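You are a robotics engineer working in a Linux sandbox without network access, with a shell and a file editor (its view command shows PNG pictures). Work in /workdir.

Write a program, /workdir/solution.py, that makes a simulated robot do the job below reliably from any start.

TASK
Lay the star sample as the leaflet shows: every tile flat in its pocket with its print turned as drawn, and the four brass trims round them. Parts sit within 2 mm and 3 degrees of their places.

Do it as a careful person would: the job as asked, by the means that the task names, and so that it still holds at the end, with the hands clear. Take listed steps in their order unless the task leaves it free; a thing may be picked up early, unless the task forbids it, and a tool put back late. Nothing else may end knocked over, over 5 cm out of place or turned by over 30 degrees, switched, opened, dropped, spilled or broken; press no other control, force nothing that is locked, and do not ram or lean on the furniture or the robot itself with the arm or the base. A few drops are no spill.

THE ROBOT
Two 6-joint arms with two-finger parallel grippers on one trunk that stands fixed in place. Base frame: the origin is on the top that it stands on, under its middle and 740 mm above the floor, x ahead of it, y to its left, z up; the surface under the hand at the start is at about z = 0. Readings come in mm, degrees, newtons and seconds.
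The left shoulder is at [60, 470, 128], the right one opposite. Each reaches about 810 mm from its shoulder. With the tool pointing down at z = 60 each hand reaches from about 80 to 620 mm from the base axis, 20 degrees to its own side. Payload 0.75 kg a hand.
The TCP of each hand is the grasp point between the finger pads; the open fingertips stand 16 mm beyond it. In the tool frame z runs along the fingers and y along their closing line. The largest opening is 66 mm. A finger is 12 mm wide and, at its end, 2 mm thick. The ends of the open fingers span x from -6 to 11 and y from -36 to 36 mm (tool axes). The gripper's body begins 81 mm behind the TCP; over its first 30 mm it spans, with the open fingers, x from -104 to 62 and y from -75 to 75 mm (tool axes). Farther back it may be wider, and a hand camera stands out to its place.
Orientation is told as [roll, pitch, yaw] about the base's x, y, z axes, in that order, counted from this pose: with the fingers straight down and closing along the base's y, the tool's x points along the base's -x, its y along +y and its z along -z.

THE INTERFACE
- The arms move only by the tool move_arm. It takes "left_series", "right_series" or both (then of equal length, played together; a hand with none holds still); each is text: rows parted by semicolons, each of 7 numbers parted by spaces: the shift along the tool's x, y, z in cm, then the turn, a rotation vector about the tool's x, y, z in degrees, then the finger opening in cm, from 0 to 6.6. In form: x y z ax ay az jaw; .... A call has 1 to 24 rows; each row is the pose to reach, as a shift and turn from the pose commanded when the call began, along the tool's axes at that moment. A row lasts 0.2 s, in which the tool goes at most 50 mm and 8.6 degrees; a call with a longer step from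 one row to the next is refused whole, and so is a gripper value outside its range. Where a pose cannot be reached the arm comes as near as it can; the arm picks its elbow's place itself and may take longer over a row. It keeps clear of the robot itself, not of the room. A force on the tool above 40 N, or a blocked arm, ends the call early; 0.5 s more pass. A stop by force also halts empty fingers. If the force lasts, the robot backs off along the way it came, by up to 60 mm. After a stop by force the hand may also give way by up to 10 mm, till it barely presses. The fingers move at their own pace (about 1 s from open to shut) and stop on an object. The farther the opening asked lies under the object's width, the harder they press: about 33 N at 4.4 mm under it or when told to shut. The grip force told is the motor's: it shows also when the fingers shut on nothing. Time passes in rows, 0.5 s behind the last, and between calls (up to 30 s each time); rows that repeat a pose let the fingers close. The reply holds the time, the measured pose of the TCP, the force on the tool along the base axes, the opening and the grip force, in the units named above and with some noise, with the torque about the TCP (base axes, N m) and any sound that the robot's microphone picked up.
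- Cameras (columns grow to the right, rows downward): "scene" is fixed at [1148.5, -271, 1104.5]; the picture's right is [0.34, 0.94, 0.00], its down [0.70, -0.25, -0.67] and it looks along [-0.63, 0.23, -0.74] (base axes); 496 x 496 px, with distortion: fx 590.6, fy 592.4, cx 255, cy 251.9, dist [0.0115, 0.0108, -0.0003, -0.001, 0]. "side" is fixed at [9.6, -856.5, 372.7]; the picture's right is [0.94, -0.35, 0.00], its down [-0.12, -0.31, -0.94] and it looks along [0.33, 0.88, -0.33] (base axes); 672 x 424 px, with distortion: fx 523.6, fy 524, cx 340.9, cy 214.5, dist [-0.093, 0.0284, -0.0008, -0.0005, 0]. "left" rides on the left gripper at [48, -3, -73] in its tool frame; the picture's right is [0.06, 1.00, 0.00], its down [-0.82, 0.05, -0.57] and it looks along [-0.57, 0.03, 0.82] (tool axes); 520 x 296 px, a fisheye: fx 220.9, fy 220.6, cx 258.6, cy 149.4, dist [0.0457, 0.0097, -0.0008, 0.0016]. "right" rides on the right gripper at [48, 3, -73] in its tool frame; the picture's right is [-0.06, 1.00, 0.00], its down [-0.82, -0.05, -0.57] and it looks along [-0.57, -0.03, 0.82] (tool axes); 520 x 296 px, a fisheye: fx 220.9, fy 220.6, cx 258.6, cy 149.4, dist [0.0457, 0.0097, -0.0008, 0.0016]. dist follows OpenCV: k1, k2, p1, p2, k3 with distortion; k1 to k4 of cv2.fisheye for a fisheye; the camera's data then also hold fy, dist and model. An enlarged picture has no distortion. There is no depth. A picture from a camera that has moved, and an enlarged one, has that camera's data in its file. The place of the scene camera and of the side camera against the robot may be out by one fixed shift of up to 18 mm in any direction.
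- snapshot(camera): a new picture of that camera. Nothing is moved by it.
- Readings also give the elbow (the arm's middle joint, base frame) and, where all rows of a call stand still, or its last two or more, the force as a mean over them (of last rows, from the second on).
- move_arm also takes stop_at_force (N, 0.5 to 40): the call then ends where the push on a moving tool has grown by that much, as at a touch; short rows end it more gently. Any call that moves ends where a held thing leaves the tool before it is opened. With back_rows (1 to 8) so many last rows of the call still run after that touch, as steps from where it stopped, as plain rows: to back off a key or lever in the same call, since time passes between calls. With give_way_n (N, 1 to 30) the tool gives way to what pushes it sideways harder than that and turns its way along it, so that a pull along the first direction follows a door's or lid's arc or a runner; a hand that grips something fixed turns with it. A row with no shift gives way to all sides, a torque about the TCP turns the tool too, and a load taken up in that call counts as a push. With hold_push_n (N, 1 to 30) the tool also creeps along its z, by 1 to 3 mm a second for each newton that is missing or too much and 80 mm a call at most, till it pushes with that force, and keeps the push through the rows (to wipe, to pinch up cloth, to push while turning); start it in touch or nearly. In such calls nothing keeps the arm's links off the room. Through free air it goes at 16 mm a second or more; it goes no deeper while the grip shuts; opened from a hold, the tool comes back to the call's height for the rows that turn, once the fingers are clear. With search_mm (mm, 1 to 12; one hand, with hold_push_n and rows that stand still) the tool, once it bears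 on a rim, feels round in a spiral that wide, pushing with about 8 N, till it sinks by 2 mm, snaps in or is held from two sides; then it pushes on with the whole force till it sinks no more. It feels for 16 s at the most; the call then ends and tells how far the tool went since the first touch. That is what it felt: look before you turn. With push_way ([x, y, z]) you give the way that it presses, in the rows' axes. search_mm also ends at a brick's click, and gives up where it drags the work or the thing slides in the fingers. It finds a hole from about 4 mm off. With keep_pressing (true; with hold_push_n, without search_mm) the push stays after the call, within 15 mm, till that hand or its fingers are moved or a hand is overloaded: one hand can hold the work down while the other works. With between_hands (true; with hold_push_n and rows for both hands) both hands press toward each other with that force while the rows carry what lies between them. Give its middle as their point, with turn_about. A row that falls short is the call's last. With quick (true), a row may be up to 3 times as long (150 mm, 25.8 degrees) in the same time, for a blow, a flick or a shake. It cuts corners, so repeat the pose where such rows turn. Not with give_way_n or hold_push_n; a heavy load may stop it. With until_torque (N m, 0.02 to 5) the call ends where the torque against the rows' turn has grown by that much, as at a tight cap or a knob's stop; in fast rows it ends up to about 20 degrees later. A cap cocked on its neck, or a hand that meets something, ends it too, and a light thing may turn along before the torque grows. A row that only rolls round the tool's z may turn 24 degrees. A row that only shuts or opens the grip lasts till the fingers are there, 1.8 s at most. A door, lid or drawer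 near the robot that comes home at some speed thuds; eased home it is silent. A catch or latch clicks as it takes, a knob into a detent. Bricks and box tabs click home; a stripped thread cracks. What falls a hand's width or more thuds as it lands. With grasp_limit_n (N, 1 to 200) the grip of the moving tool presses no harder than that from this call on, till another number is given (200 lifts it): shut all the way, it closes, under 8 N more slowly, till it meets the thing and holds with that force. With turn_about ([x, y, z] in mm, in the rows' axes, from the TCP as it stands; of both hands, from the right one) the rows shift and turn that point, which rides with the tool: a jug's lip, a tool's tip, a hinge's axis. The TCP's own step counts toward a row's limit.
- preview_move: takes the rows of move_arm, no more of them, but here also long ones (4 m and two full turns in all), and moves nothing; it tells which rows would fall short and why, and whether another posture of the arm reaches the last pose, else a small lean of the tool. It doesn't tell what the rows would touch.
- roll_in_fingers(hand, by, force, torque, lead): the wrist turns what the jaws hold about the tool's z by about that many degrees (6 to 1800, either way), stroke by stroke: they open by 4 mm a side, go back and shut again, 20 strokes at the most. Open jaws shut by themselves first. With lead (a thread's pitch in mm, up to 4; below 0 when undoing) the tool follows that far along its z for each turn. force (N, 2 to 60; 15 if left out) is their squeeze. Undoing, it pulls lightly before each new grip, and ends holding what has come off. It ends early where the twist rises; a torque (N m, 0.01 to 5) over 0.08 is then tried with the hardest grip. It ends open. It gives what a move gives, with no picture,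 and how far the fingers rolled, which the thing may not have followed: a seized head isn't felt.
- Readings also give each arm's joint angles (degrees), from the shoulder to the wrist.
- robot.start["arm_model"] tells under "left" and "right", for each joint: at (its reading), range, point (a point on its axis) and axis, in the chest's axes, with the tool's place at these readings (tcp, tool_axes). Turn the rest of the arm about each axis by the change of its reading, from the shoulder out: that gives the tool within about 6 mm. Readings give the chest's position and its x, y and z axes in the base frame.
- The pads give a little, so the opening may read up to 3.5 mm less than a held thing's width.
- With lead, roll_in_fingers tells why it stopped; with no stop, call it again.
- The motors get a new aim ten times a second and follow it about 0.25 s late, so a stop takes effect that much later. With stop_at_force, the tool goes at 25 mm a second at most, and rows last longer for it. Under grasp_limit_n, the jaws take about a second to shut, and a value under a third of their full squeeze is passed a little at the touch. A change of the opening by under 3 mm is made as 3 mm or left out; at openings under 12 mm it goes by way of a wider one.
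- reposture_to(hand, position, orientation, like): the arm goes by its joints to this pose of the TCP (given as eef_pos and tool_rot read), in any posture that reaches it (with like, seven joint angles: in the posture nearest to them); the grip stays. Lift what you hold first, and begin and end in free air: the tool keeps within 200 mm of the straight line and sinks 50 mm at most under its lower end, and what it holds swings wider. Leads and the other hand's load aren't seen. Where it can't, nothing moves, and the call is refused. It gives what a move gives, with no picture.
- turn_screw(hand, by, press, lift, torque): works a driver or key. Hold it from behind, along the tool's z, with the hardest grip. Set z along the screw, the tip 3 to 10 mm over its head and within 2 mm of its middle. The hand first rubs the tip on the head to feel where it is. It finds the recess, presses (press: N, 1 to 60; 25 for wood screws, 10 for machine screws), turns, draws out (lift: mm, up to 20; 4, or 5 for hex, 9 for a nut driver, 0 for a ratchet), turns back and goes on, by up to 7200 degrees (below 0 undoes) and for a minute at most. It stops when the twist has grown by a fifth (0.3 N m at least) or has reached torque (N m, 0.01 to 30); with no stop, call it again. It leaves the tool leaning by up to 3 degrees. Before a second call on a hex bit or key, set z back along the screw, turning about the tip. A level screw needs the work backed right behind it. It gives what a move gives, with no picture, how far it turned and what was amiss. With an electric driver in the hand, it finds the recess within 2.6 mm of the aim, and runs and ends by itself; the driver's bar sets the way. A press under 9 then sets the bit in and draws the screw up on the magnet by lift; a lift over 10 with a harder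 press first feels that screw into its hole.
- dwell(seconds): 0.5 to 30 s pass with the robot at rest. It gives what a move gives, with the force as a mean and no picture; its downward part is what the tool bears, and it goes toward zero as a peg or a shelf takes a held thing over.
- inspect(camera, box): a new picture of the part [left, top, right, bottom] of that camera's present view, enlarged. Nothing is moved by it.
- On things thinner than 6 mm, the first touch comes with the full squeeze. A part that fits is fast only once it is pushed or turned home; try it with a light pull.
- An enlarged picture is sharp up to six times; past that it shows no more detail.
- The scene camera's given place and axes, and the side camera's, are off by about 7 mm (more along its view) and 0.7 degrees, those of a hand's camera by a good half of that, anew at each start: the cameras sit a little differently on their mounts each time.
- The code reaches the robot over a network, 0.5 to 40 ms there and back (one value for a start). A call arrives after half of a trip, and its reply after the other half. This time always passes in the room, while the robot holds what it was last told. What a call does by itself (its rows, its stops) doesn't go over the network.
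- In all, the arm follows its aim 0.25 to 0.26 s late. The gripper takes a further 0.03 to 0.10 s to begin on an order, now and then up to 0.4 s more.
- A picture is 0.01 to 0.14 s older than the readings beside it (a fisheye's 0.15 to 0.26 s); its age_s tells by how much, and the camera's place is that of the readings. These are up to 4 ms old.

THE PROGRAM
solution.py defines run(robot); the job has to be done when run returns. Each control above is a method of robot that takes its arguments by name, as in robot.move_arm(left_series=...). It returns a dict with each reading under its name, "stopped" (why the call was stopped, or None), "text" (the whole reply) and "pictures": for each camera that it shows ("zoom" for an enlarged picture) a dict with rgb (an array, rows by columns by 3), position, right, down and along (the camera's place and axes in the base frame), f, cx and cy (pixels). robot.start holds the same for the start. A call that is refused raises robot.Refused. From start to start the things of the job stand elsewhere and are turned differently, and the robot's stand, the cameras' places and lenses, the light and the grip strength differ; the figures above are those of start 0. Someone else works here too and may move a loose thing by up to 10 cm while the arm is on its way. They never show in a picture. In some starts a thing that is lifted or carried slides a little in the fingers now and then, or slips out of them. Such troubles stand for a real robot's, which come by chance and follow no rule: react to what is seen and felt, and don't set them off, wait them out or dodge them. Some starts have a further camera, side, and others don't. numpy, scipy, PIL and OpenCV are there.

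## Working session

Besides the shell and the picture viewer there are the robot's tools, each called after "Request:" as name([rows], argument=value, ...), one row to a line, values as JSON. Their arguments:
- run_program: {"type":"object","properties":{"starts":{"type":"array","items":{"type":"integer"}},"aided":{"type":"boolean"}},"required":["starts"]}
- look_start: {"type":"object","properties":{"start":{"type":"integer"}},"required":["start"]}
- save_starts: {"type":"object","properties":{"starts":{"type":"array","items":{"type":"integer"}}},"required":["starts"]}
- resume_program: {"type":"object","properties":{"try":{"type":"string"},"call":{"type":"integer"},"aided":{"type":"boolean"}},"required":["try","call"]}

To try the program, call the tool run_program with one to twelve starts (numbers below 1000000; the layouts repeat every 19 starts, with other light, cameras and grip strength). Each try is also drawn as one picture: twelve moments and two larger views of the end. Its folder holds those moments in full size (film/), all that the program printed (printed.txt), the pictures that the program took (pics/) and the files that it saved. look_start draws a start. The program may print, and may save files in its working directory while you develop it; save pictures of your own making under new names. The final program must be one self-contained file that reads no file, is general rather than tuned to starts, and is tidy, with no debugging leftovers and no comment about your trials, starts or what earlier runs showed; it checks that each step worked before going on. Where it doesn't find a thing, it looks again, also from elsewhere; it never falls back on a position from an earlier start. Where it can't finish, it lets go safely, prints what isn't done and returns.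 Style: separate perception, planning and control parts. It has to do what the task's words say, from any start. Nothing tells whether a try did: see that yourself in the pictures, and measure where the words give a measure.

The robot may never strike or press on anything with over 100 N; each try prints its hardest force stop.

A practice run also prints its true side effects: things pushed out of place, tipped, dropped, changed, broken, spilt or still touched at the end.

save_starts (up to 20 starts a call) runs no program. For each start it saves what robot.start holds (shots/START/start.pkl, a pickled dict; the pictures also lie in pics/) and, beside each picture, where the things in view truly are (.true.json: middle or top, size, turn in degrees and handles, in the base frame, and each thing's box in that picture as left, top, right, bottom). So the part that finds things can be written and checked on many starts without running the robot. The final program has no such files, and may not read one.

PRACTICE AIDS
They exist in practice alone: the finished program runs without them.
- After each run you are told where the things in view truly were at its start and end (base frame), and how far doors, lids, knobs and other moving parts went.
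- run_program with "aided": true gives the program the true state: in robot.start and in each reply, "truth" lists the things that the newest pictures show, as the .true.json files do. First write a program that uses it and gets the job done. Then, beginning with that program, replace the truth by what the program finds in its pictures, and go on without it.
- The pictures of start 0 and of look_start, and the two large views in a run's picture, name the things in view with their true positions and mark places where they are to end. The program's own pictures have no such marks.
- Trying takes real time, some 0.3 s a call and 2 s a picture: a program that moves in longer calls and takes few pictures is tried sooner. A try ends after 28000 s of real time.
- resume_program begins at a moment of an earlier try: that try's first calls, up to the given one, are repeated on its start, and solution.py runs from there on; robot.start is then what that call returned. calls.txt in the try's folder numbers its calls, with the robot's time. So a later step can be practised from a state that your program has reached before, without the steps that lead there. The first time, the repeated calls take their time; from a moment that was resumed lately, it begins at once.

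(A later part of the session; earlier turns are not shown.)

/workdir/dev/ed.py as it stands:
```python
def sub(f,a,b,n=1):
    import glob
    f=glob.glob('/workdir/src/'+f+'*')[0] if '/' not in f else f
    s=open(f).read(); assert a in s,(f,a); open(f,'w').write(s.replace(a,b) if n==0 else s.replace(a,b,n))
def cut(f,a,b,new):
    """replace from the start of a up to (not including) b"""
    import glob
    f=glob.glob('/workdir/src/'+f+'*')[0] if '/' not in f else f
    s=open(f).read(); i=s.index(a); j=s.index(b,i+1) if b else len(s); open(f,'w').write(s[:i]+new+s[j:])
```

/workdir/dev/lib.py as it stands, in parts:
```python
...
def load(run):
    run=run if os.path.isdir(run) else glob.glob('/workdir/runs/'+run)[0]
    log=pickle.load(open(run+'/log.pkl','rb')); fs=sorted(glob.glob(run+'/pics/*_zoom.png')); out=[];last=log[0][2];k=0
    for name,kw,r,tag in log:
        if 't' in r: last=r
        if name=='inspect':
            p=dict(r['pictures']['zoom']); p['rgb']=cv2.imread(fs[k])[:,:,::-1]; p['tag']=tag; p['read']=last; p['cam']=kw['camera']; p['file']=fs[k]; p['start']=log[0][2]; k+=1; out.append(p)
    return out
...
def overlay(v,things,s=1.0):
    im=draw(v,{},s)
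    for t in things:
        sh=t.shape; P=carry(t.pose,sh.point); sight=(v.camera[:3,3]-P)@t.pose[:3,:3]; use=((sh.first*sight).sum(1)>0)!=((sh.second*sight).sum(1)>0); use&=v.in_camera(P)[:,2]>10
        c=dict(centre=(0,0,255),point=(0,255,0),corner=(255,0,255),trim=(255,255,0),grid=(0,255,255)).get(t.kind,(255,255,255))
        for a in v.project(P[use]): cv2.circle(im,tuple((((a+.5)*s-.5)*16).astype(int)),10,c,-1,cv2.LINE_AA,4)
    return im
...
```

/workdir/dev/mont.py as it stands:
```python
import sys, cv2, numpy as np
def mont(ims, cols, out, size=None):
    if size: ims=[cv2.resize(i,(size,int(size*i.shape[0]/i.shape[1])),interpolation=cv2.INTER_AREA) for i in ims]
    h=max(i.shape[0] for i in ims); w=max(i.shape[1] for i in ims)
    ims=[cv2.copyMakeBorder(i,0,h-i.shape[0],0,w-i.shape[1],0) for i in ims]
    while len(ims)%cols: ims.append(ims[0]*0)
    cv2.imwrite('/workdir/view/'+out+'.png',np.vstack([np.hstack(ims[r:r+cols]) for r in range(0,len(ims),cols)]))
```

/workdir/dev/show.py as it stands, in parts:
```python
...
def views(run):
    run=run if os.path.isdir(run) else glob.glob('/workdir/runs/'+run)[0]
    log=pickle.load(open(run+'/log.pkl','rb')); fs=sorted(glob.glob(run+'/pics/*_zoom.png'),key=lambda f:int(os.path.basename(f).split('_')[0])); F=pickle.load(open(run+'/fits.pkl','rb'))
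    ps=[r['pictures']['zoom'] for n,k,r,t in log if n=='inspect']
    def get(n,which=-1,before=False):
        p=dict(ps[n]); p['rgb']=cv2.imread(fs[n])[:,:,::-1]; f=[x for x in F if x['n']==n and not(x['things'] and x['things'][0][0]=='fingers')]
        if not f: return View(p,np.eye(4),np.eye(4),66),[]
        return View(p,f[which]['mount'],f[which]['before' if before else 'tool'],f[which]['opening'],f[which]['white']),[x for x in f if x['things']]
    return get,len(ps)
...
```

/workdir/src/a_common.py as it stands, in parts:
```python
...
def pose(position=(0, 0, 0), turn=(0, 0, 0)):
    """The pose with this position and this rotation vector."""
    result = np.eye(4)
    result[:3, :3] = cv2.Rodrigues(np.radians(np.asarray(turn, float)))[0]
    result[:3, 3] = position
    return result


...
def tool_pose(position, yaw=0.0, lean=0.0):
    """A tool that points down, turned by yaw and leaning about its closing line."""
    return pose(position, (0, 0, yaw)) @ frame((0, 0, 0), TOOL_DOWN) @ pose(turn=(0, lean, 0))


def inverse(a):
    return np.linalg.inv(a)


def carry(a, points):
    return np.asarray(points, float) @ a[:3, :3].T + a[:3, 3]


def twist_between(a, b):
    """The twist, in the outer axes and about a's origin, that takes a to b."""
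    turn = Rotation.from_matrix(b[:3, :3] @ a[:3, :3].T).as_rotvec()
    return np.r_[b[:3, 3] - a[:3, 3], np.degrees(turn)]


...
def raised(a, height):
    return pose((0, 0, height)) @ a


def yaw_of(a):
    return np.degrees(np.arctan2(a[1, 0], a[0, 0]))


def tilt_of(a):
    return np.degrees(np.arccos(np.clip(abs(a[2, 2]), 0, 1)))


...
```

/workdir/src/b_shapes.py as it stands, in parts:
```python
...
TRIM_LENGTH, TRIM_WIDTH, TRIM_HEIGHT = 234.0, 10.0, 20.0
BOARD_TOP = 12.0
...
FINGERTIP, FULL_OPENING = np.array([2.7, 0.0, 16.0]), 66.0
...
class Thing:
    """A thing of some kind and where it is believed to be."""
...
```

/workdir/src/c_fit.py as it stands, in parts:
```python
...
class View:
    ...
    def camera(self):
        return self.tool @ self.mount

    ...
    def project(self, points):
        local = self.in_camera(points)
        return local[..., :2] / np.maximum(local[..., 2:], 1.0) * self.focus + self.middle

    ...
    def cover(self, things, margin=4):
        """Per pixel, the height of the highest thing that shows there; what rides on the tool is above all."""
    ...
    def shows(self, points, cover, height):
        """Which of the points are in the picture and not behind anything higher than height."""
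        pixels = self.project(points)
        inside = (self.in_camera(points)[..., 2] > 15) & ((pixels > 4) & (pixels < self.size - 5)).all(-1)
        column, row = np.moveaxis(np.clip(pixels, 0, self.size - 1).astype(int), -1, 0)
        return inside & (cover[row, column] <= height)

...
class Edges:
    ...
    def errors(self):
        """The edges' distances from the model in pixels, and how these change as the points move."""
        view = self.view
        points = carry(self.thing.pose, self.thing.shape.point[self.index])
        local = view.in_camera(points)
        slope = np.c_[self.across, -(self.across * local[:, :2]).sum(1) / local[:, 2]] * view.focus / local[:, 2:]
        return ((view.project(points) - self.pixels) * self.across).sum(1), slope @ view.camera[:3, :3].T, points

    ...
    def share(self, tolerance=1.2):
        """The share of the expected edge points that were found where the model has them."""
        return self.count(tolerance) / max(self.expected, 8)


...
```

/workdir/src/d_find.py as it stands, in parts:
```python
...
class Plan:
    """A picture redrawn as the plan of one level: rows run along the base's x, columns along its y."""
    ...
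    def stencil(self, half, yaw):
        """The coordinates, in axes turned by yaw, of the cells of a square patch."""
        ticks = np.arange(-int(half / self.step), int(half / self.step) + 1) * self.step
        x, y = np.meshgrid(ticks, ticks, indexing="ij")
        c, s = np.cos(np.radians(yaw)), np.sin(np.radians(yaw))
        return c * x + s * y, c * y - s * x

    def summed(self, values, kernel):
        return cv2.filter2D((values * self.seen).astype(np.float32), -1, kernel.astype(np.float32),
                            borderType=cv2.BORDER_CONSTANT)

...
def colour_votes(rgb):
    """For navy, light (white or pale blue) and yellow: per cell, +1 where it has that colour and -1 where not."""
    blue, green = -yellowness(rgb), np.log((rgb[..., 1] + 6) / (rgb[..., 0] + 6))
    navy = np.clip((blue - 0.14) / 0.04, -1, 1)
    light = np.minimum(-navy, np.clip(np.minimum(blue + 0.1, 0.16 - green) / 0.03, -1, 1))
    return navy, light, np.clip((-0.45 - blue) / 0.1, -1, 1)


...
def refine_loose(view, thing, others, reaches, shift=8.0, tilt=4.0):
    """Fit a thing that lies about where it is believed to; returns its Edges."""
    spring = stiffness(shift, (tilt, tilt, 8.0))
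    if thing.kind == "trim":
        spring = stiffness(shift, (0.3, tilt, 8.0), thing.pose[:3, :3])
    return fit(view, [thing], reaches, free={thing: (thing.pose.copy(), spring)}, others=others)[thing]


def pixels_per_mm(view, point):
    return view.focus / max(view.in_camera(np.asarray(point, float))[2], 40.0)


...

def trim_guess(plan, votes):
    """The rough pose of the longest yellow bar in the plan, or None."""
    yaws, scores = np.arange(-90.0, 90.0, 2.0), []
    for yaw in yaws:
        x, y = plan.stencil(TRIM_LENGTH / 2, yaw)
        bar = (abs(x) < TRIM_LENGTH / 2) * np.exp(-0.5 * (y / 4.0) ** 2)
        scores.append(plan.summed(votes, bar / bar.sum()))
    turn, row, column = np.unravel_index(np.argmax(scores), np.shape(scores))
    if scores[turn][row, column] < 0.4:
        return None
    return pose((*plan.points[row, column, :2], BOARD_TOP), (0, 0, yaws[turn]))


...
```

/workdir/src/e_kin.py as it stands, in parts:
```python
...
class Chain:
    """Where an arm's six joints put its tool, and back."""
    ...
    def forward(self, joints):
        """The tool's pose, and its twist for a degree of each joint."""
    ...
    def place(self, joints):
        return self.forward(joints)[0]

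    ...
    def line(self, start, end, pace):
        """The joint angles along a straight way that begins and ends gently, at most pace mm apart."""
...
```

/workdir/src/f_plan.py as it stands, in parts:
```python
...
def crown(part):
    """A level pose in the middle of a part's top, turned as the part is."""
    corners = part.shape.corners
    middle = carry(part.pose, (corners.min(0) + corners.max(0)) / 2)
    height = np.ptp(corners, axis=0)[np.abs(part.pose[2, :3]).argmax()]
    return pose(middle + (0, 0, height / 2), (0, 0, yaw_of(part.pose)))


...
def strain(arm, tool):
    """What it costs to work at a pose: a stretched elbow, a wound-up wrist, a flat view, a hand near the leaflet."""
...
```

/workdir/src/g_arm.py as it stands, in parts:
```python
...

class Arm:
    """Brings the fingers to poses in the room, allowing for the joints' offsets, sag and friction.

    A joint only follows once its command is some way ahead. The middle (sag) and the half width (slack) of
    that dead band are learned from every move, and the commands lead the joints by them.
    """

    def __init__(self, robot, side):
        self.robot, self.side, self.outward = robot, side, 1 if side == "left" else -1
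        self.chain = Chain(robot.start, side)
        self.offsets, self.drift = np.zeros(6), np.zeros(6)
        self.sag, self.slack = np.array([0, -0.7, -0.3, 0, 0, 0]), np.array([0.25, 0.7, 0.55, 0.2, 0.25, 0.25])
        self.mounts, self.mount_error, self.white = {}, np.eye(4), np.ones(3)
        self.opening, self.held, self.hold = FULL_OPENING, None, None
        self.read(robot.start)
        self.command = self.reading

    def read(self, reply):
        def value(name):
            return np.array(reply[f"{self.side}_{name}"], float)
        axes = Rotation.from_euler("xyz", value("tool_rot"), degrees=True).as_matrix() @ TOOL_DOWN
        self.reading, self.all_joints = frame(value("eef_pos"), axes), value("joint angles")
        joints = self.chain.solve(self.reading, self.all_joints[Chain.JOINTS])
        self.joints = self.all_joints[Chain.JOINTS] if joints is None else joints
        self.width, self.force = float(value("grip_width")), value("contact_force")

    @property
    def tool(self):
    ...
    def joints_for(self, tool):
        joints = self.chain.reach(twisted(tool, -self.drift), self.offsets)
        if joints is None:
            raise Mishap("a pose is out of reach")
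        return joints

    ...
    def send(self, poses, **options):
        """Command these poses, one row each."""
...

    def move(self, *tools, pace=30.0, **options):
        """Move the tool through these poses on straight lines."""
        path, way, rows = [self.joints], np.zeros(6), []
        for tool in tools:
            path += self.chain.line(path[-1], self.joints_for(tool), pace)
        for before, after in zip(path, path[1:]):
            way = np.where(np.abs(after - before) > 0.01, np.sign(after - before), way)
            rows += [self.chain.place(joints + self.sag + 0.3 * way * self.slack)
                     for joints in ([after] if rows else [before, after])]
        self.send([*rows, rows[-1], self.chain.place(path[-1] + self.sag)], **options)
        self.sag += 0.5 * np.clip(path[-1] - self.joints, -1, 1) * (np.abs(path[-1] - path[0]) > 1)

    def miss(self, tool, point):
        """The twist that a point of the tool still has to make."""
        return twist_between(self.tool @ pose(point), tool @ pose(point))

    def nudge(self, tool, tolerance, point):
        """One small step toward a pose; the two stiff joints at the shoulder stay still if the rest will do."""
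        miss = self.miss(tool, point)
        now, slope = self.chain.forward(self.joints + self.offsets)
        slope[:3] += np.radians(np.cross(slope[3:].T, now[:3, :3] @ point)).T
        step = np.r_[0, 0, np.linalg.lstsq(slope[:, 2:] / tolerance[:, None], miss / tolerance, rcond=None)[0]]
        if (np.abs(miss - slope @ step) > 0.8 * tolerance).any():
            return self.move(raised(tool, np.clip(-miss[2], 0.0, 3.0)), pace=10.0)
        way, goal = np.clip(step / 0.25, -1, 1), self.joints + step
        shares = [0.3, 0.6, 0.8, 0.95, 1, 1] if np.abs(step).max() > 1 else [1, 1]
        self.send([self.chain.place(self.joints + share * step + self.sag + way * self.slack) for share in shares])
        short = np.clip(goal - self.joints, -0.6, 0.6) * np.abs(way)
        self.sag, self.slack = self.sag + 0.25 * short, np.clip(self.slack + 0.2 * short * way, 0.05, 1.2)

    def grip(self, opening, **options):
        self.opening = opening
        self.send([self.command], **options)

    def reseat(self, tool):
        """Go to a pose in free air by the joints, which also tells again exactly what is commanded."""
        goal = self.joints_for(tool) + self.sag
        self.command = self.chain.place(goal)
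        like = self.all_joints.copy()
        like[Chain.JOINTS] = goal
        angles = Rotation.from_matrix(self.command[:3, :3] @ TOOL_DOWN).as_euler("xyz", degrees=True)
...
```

```bash
cd /workdir/dev && cp -r ../src src_v1 && python3 - <<'E'
from ed import *
cut('g_','class Arm:','    def read(self','''class Arm:
    """Brings the fingers to poses in the room, allowing for the joints' offsets, sag and friction.

    A joint only follows once its command is some way ahead, so the commands lead the joints by the middle
    (sag) and the half width (slack) of that dead band. Both are learned further from every small step.
    """

    SCATTER = np.array([0.1, 0.2, 0.2, 0.15, 0.2, 0.18])

    def __init__(self, robot, side):
        self.robot, self.side, self.outward = robot, side, 1 if side == "left" else -1
        self.chain = Chain(robot.start, side)
        self.offsets, self.drift = np.zeros(6), np.zeros(6)
        self.sag, self.slack = np.array([0, -1.1, -0.55, 0, 0, 0]), np.array([0.3, 0.7, 0.45, 0.07, 0.13, 0.18])
        self.mounts, self.mount_error, self.white = {}, np.eye(4), np.ones(3)
        self.opening, self.held, self.hold = FULL_OPENING, None, None
        self.read(robot.start)
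        self.command = self.reading

''')
cut('g_','    def move(self','    def grip(self','''    def move(self, *tools, pace=30.0, **options):
        """Move the tool through these poses on straight lines."""
        path, way, rows = [self.joints], np.zeros(6), []
        for tool in tools:
            path += self.chain.line(path[-1], self.joints_for(tool), pace)
        for before, after in zip(path, path[1:]):
            way = np.where(np.abs(after - before) > 0.01, np.sign(after - before), way)
            rows += [joints + way * self.slack for joints in ([after] if rows else [before, after])]
        self.drive([*rows, rows[-1], path[-1]], **options)

    def drive(self, rows, **options):
        self.send([self.chain.place(joints + self.sag) for joints in rows], **options)

    def miss(self, tool):
        """The twist that the fingertips still have to make, in the level axes of that pose."""
        twist = twist_between(self.tool @ pose(FINGERTIP), tool @ pose(FINGERTIP))
        return (twist.reshape(2, 3) @ heading(tool)).ravel()

    def nudge(self, tool, tolerance, clearance=0.0):
        """One small step toward a pose, or to clearance mm above it.

        Every joint that moves ends a little off, so of the three big ones only those move that have to.
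        """
        now, slope = self.chain.forward(self.joints + self.offsets)
        slope[:3] += np.radians(np.cross(slope[3:].T, now[:3, :3] @ FINGERTIP)).T
        slope = np.kron(np.eye(2), heading(tool).T) @ slope / tolerance[:, None]
        miss, choices = self.miss(tool) / tolerance, []
        for big in itertools.product((0, 1), repeat=3):
            moved = np.r_[big, 1, 1, 1]
            solver = np.linalg.pinv(slope * moved)
            spread = np.linalg.norm(slope * moved * self.SCATTER, axis=1)
            if (np.abs(miss - slope @ solver @ miss) < 0.7).all():
                choices.append((spread @ spread, spread[2], moved, solver))
        _, spread, moved, solver = min(choices, key=lambda choice: choice[0])
        step = solver @ miss
        lift = max(clearance / tolerance[2], 1.2 * spread - 0.7, 0.0)
        if clearance:
            step += lift * np.linalg.pinv((slope * moved)[[0, 1, 2, 5]])[:, 2]
            way = np.sign(step)
        else:
            way, step = np.sign(step), step + lift * solver[:, 2]
        way *= moved * np.clip(np.abs(step) / 0.1 + (np.arange(6) < 3), 0, 1)
        start, shares = self.joints, [0.3, 0.6, 0.8, 0.95, 1, 1] if np.abs(step).max() > 1 else [1, 1]
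        self.drive([*(start + share * step + way * self.slack for share in shares), start + step])
        short = np.clip(start + step - self.joints, -0.6, 0.6) * (step * way > 0.3)
        self.sag, self.slack = self.sag + 0.1 * short, np.clip(self.slack + 0.1 * short * way, 0.03, 1.2)

''')
sub('a_','def tilt_of(a):','''def heading(a):
    """Level axes whose y lies along a's y."""
    return pose(turn=(0, 0, np.degrees(np.arctan2(-a[0, 1], a[1, 1]))))[:3, :3]


def tilt_of(a):''')
E
cat > s1.py <<'E'
from lib import *
log=pickle.load(open('/workdir/runs/019_start1/log.pkl','rb')); start=log[0][2]
rng=np.random.default_rng(0)
class Fake(Arm):
    def __init__(s):
        class R: pass
        r=R(); r.start=start; Arm.__init__(s,r,'left'); s.tsag=s.sag+rng.normal(size=6)*[0.03,0.12,0.1,0.03,0.05,0.03]; s.tsl=s.slack*np.exp(rng.normal(size=6)*0.12); s.low=1e9
    def drive(s,rows,**o):
        e=rng.normal(size=6)*s.SCATTER*1.05
        for q in rows:
            c=q+s.sag+e-s.tsag; s.joints=np.clip(s.joints,c-s.tsl,c+s.tsl)
def trial(tol,capture,hover,tries=14,N=200,trim=False):
    tol=np.array(tol,float); capture=np.array(capture); out=[]
    for k in range(N):
        if k%10==0: a=Fake()
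        while True:
            G=tool_pose((rng.uniform(220,420),rng.uniform(-60,330),40),rng.choice([0,90,-90,180])+rng.normal()*5,rng.choice([0,0,10,-10,18]))
            if strain(a,G)<3: break
        a.joints=a.joints_for(raised(G,35)); a.move(raised(G,hover+1),pace=12); low=9;lat=0
        for c in range(tries):
            a.drift=rng.normal(size=6)*[.2,.2,.25,.05,.05,.05]
            m=a.miss(G); low=min(low,-m[2])
            if -m[2]<hover/2: lat=max(lat,np.abs(m[:2]).max())
            if (np.abs(m)<=tol*(1+c/tries)).all(): break
            a.nudge(G,tol,0 if (np.abs(m[[0,1,5]])<capture).all() else hover)
        out.append((c+1,low,lat,*np.abs(m)))
    o=np.array(out); print('looks mean %.1f p95 %d max %d'%(o[:,0].mean(),np.percentile(o[:,0],95),o[:,0].max()),'lowest',np.percentile(o[:,1],[0,5,50]),'lateral when low',np.percentile(o[:,2],[50,95,100]),'final rms',np.sqrt((o[:,3:]**2).mean(0)))
if __name__=='__main__':
    trial((1.5,1.5,1.2,1.6,1.6,1.5),(4,4,4),9)
    trial((.55,.55,1.5,1.5,1.5,.6),(2.2,2.2,1.5),9)
    trial((.55,.55,1.0,1.5,1.5,.6),(2.2,2.2,1.5),9)
    trial((.6,.5,2,1.5,.8,.25),(2,2,.8),16)
E
python3 s1.py
```

```text
looks mean 2.5 p95 4 max 6 lowest [-2.75 -1.75  0.02] lateral when low [0.99 2.48 4.15] final rms [0.73 0.72 0.7  0.66 0.63 0.21]
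looks mean 4.0 p95 7 max 12 lowest [-3.94 -2.07 -0.23] lateral when low [0.97 1.77 2.84] final rms [0.35 0.35 0.82 0.54 0.54 0.19]
looks mean 4.6 p95 9 max 12 lowest [-5.23 -2.37 -0.12] lateral when low [1.14 2.3  2.75] final rms [0.39 0.35 0.65 0.55 0.56 0.19]
looks mean 4.7 p95 9 max 11 lowest [-6.96 -3.17 -0.5 ] lateral when low [1.39 3.15 3.82] final rms [0.4  0.35 1.04 0.35 0.25 0.15]
```

```bash
cd /workdir/dev && grep -n "def nudge" -A6 ../src/g_arm.py | head -12 && python3 - <<'E'
from ed import *
cut('d_','def trim_guess(',None,'''def bar_guesses(view, middle, half, known=()):
    """The rough poses of the long yellow bars that a picture shows round middle, apart from the known things."""
    plan = Plan(view, BOARD_TOP + TRIM_HEIGHT / 2, middle, half, 3.0)
    votes, guesses = colour_votes(plan.rgb)[2], []
    votes[~view.shows(plan.points, view.cover(known, margin=2), 1.0)] = 0
    yaws = np.arange(-90.0, 90.0, 1.5)
    bars = [(abs(x) < TRIM_LENGTH / 2) * np.exp(-0.5 * (y / 3.0) ** 2)
            for x, y in (plan.stencil(TRIM_LENGTH / 2, yaw) for yaw in yaws)]
    while len(guesses) < 4:
        scores = np.array([plan.summed(votes, bar / bar.sum()) for bar in bars])
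        turn, row, column = np.unravel_index(scores.argmax(), scores.shape)
        if scores[turn, row, column] < 0.35:
            break
        guesses.append(pose(plan.points[row, column], (0, 0, yaws[turn])))
        local = np.abs(carry(inverse(guesses[-1]), plan.points))
        votes[(local[..., 0] < TRIM_LENGTH / 2 + 20) & (local[..., 1] < 17) & (votes > 0)] = -0.2
    return guesses


def outline_score(view, trim, others):
    """How much brass a trim's outline takes in, less all else that it takes in; in pixels."""
    inside = (view.cover([trim], margin=0) > 0) & (view.cover(others, margin=0) < trim.top)
    return colour_votes(view.rgb[inside])[2].sum()


def ends_seen(edges):
    """At how many of a trim's two ends the edges were found in place."""
    shape = edges.thing.shape
    index = edges.index[np.abs(edges.errors()[0]) < 1.2]
    ends = shape.point[index[np.abs(shape.along[index, 0]) < 0.9], 0]
    return int((ends > 0).sum() > 2) + int((ends < 0).sum() > 2)


def identify_trim(view, guess, others=()):
    """The Edges of the trim, standing either way round or lying on its side, that best explains a yellow bar."""
    scale, fits = pixels_per_mm(view, guess[:3, 3]), []
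    for flip, roll in ((0, 0), (180, 0), (0, 90), (0, -90)):
        trim = Thing("trim", guess @ pose(turn=(0, 0, flip)) @ pose(turn=(roll, 0, 0)) @ pose((0, 0, -TRIM_HEIGHT / 2)))
        edges = refine_loose(view, trim, others, [max(2.5, scale * reach) for reach in (14, 10, 7, 4, 2.5, 1.5, 1)], 15.0)
        fits.append((outline_score(view, trim, others), edges))
    identify_trim.fits = fits
    return max(fits, key=lambda each: each[0])[1]


''')
E
cat > u1.py <<'E'
from show import *
ims=[]
for r in ('019_start1','019_start10','019_start13'):
    get,N=views(r)
    for n in range(N-4,N):
        v,_=get(n); t0=time.time(); mid=v.tool[:3,3]; G=bar_guesses(v,mid,200); ts=[]
        print(r,n,len(G),'%.1fs'%(time.time()-t0))
        for g in G:
            e=identify_trim(v,g); ts.append(e.thing)
            print('   ',g[:2,3],'%.0f'%yaw_of(g),'|',' '.join('%5.0f/%.2f/%d/z%4.1f'%(s,x.share(),ends_seen(x),crown(x.thing)[2,3]) for s,x in identify_trim.fits),'|',e.thing.position,'yaw %.1f'%yaw_of(e.thing.pose),'pitch %.1f'%np.degrees(e.thing.pose[2,0]))
        ims.append(overlay(v,ts,0.9)[:300])
mont(ims,4,'a')
E
python3 u1.py
```

```text
98:    def nudge(self, tool, tolerance, clearance=0.0):
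99-        """One small step toward a pose, or to clearance mm above it.
100-
101-        Every joint that moves ends a little off, so of the three big ones only those move that have to.
102-        """
103-        now, slope = self.chain.forward(self.joints + self.offsets)
104-        slope[:3] += np.radians(np.cross(slope[3:].T, now[:3, :3] @ FINGERTIP)).T
019_start1 242 2 0.5s
    [335.01 370.8 ] 0 |  7530/0.72/2/z33.5  6836/0.45/2/z18.9  5072/0.40/0/z26.6  5346/0.45/2/z-0.9 | [341.27 369.16  13.54] yaw 2.4 pitch -5.3
    [377.01 421.8 ] -9 |  4657/0.80/2/z35.7  5083/0.94/2/z32.9     0/0.76/0/z-8.8  4211/0.51/1/z26.5 | [375.19 422.07  12.9 ] yaw 171.9 pitch -1.1
019_start1 243 2 0.5s
    [373.24 424.98] -7 |  6890/0.62/1/z38.4  7383/0.68/2/z34.3  4700/0.41/0/z18.6  4037/0.46/2/z27.2 | [378.97 422.46  14.38] yaw 174.4 pitch 6.8
    [337.24 370.98] 0 | 10190/0.73/2/z35.9  9662/0.75/2/z52.6  5686/0.43/0/z19.0  5248/0.39/2/z27.0 | [331.11 370.52  16.02] yaw 0.7 pitch 7.3
019_start1 244 1 0.3s
    [ 342.42 -327.36] 0 |  6776/0.83/2/z15.2  7465/0.77/2/z27.8  2889/0.13/1/z18.7  1715/0.45/2/z26.2 | [ 338.66 -325.75    7.85] yaw -179.7 pitch -2.8
019_start1 245 2 0.4s
    [ 381.52 -428.97] -4 | 13157/0.83/0/z101.2 13144/0.82/0/z101.1  9990/0.51/1/z26.3 10052/0.49/1/z27.5 | [ 406.89 -427.46   81.25] yaw -4.2 pitch -1.8
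    [ 339.52 -332.97] 0 |  5192/0.85/1/z36.2  5600/0.90/2/z35.1  4520/0.57/2/z28.8  3202/0.31/0/z35.0 | [ 341.36 -330.79   15.11] yaw -179.4 pitch 0.3
019_start10 250 2 0.4s
    [319.51 348.83] 0 |  5626/0.47/2/z 2.7  5810/0.50/2/z24.6  3442/0.41/0/z22.0  3003/0.46/2/z27.4 | [318.92 352.58   4.65] yaw -179.9 pitch -0.3
    [301.51 411.83] -9 |  4531/0.92/1/z34.0  4261/0.96/0/z33.9  3229/0.44/0/z26.7  3332/0.43/0/z26.7 | [289.2  409.04  14.  ] yaw -8.5 pitch -0.4
019_start10 251 2 0.5s
    [288.12 411.84] -9 |  7178/0.64/2/z30.5  6781/0.86/2/z17.8  4052/0.21/0/z16.0  4312/0.23/1/z 5.3 | [293.11 410.98  10.49] yaw -8.3 pitch -1.3
    [297.12 348.84] 2 |  8488/1.00/0/z28.8  8359/1.00/1/z29.2  8279/1.00/0/z31.2  8007/1.00/0/z27.5 | [306.16 347.27   8.8 ] yaw 0.3 pitch 0.9
019_start10 252 1 0.3s
    [ 350.71 -325.45] 2 |  5718/0.48/2/z 5.8  6020/0.50/2/z25.4  1709/0.41/1/z22.0  2572/0.13/1/z28.1 | [ 349.14 -323.33    5.44] yaw -178.0 pitch -0.1
019_start10 253 2 0.5s
    [ 416.73 -419.88] 6 | 10909/0.90/0/z102.3 11073/0.90/0/z102.8  9803/0.00/0/z27.0     0/0.93/2/z-13.8 | [ 427.47 -420.22   82.79] yaw -173.7 pitch 0.2
    [ 344.73 -326.88] 4 |  4659/0.92/1/z32.6  4959/0.95/2/z35.1  3360/0.00/0/z27.0     0/0.82/1/z-13.2 | [ 348.68 -329.56   15.11] yaw -178.4 pitch -0.8
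019_start13 231 1 0.3s
    [386.18 422.04] -13 |  4611/0.18/0/z31.7  4857/0.21/1/z33.9  4318/0.18/1/z16.5  4763/0.17/1/z27.2 | [381.27 423.32  13.87] yaw 167.7 pitch 0.5
019_start13 232 2 0.5s
    [336.65 448.88] 0 |  7914/0.57/2/z33.8  7062/0.84/1/z16.4  2685/0.45/2/z20.6  2130/0.43/0/z29.7 | [336.77 447.25  13.79] yaw -0.1 pitch 0.3
    [453.65 406.88] -7 |  7119/0.97/1/z54.4  6908/0.77/1/z53.6  3651/0.59/0/z26.7  3610/0.58/1/z26.4 | [450.57 406.74  34.4 ] yaw -7.7 pitch -2.7
019_start13 233 2 0.5s
    [ 316.38 -281.34] 2 |  8196/0.61/2/z31.3  7879/0.67/2/z21.6  2411/0.35/0/z23.8  2369/0.34/0/z28.6 | [ 320.76 -283.27   11.3 ] yaw 2.4 pitch -1.5
    [ 295.38 -332.34] 7 |  6928/0.79/0/z41.0  7280/1.00/1/z40.9  3490/0.64/1/z27.7  3708/0.61/0/z27.1 | [ 295.72 -331.67   20.89] yaw -172.4 pitch -0.9
019_start13 234 2 0.5s
    [ 296.29 -332.54] 7 |  5873/0.45/1/z 2.7  7826/0.87/1/z43.4  3897/0.45/0/z25.9  3734/0.49/2/z27.5 | [ 294.49 -336.5    23.42] yaw -172.5 pitch -0.1
    [ 323.29 -284.54] 3 |  6505/0.98/1/z32.6  6241/0.88/1/z32.5  5167/0.28/0/z17.4  5576/0.68/1/z-12.2 | [ 319.71 -285.32   12.64] yaw 2.2 pitch -0.4
```

View /workdir/view/a.png

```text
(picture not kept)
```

```bash
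cd /workdir/dev && python3 - <<'E'
from show import *
ims=[]
def crop(r,n,x,y,w=45,h=34,s=5):
    get,N=views(r); v,_=get(n); run=glob.glob('/workdir/runs/'+r)[0]
    fs=sorted(glob.glob(run+'/pics/*_zoom.png'),key=lambda f:int(os.path.basename(f).split('_')[0])); im=cv2.imread(fs[n])
    im=cv2.copyMakeBorder(im,60,60,60,60,0); x+=60;y+=60
    c=cv2.resize(im[y-h:y+h,x-w:x+w],None,fx=s,fy=s,interpolation=cv2.INTER_CUBIC); cv2.putText(c,'%s %d'%(r[9:],n),(5,20),0,0.7,(0,0,255),2); ims.append(c)
crop('019_start1',242,112,158);crop('019_start1',242,410,172);crop('019_start1',242,72,205);crop('019_start1',242,330,252)
crop('019_start1',243,90,38);crop('019_start1',243,470,58);crop('019_start1',243,45,105);crop('019_start1',243,365,172)
crop('019_start1',245,30,42);crop('019_start1',245,385,50);crop('019_start1',245,135,205);crop('019_start1',245,415,192)
mont(ims,4,'a')
E
```

```text
(no output)
```

View /workdir/view/a.png

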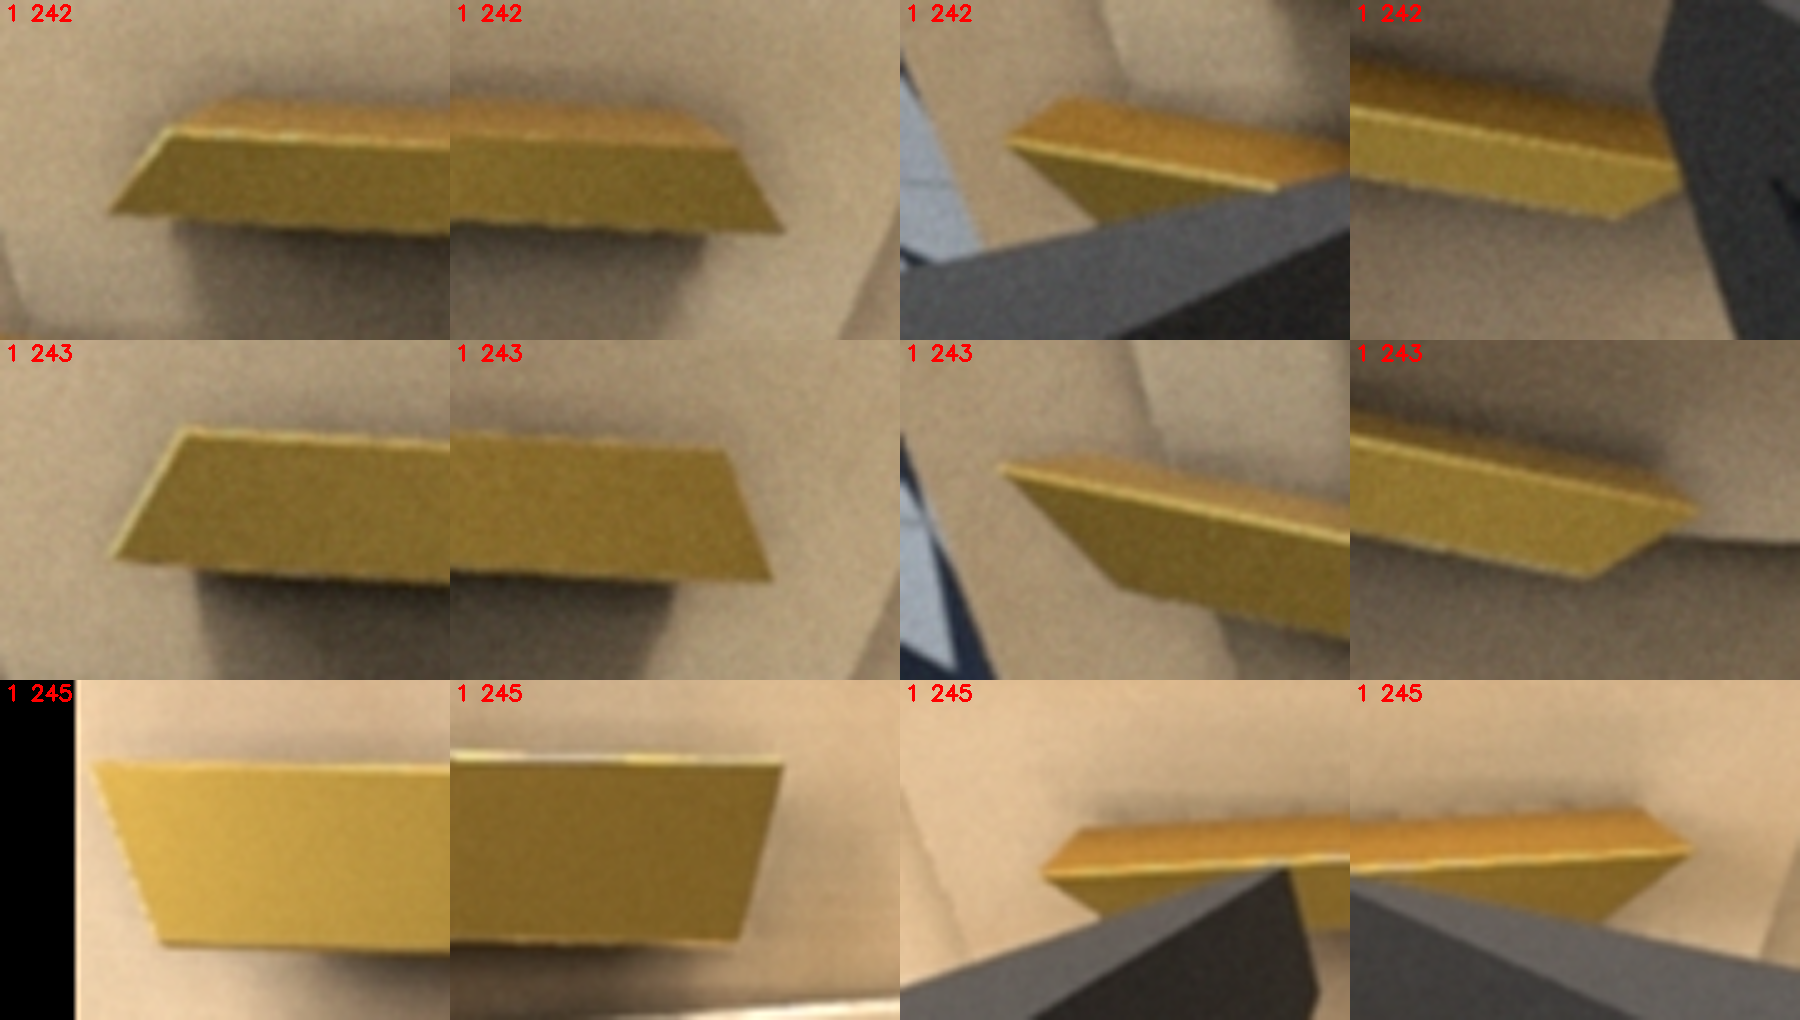

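```bash
cd /workdir/dev && python3 - <<'E'
from show import *
get,N=views('019_start1'); V={n:get(n)[0] for n in (242,243,244,245)}
def px(x0,y0,u,v): return np.array([x0-45+(u+.5)/5-.5,y0-34+(v+.5)/5-.5])
def ray(n,p,z):
    v=V[n]; d=v.camera[:3,:3]@np.r_[(p-v.middle)/v.focus,1]; c=v.camera[:3,3]; return c+d*(z-c[2])/d[2]
# (view, pixel, (end sign, long?, top?))
A=[(242,px(112,158,108,212),(1,1,1)),(242,px(112,158,166,127),(1,0,1)),(242,px(112,158,232,97),(1,0,0)),(242,px(410,172,335,233),(-1,1,1)),(242,px(410,172,285,148),(-1,0,1)),(242,px(410,172,230,108),(-1,0,0)),
   (243,px(90,38,108,216),(1,1,1)),(243,px(90,38,183,90),(1,0,1)),(243,px(470,58,325,241),(-1,1,1)),(243,px(470,58,275,111),(-1,0,1))]
def model(p,k):
    x,y,z,yaw,L,W,H,m=p; e,l,t=k
    return carry(pose((x,y,z),(0,0,yaw)),[e*(L/2-(0 if l else m)),W/2 if l else -W/2,H*t])
for fixz in (0,1):
    f=lambda p: np.r_[np.concatenate([V[n].project(model(p,k))-q for n,q,k in A]),fixz*100*(p[2]-12)]
    r=least_squares(f,[340,370,12,0,234,10,20,10]); print(r.x,np.abs(r.fun).max())
print(V[242].camera[:3,3],V[242].focus)
for z in (10,12):
    P=[ray(245,p,z) for p in (px(30,42,92,81),px(30,42,160,265),px(385,50,334,74),px(385,50,290,262))]
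    print(z,np.array(P),np.linalg.norm(P[0]-P[2]),np.linalg.norm(P[1]-P[3]),np.linalg.norm(P[0]-P[1]),np.linalg.norm(P[2]-P[3]))
E
```

```text
[337.   369.44   9.93   0.64 238.54  11.32  18.95  11.41] 0.815567440723072
[337.06 369.34  12.     0.64 237.51  11.37  17.74  11.5 ] 1.2680916954606118
[345.   311.   225.73] 286.1
10 [[ 497.55 -445.58   10.  ]
 [ 499.15 -427.91   10.  ]
 [ 260.13 -428.97   10.  ]
 [ 261.11 -410.69   10.  ]] 237.99886738766358 238.66647038920277 17.74185513637259 18.29795094137128
12 [[ 496.17 -445.34   12.  ]
 [ 497.75 -427.84   12.  ]
 [ 260.93 -428.88   12.  ]
 [ 261.89 -410.78   12.  ]] 235.81366397891492 236.4751373363484 17.57895704048218 18.129947012574988
```

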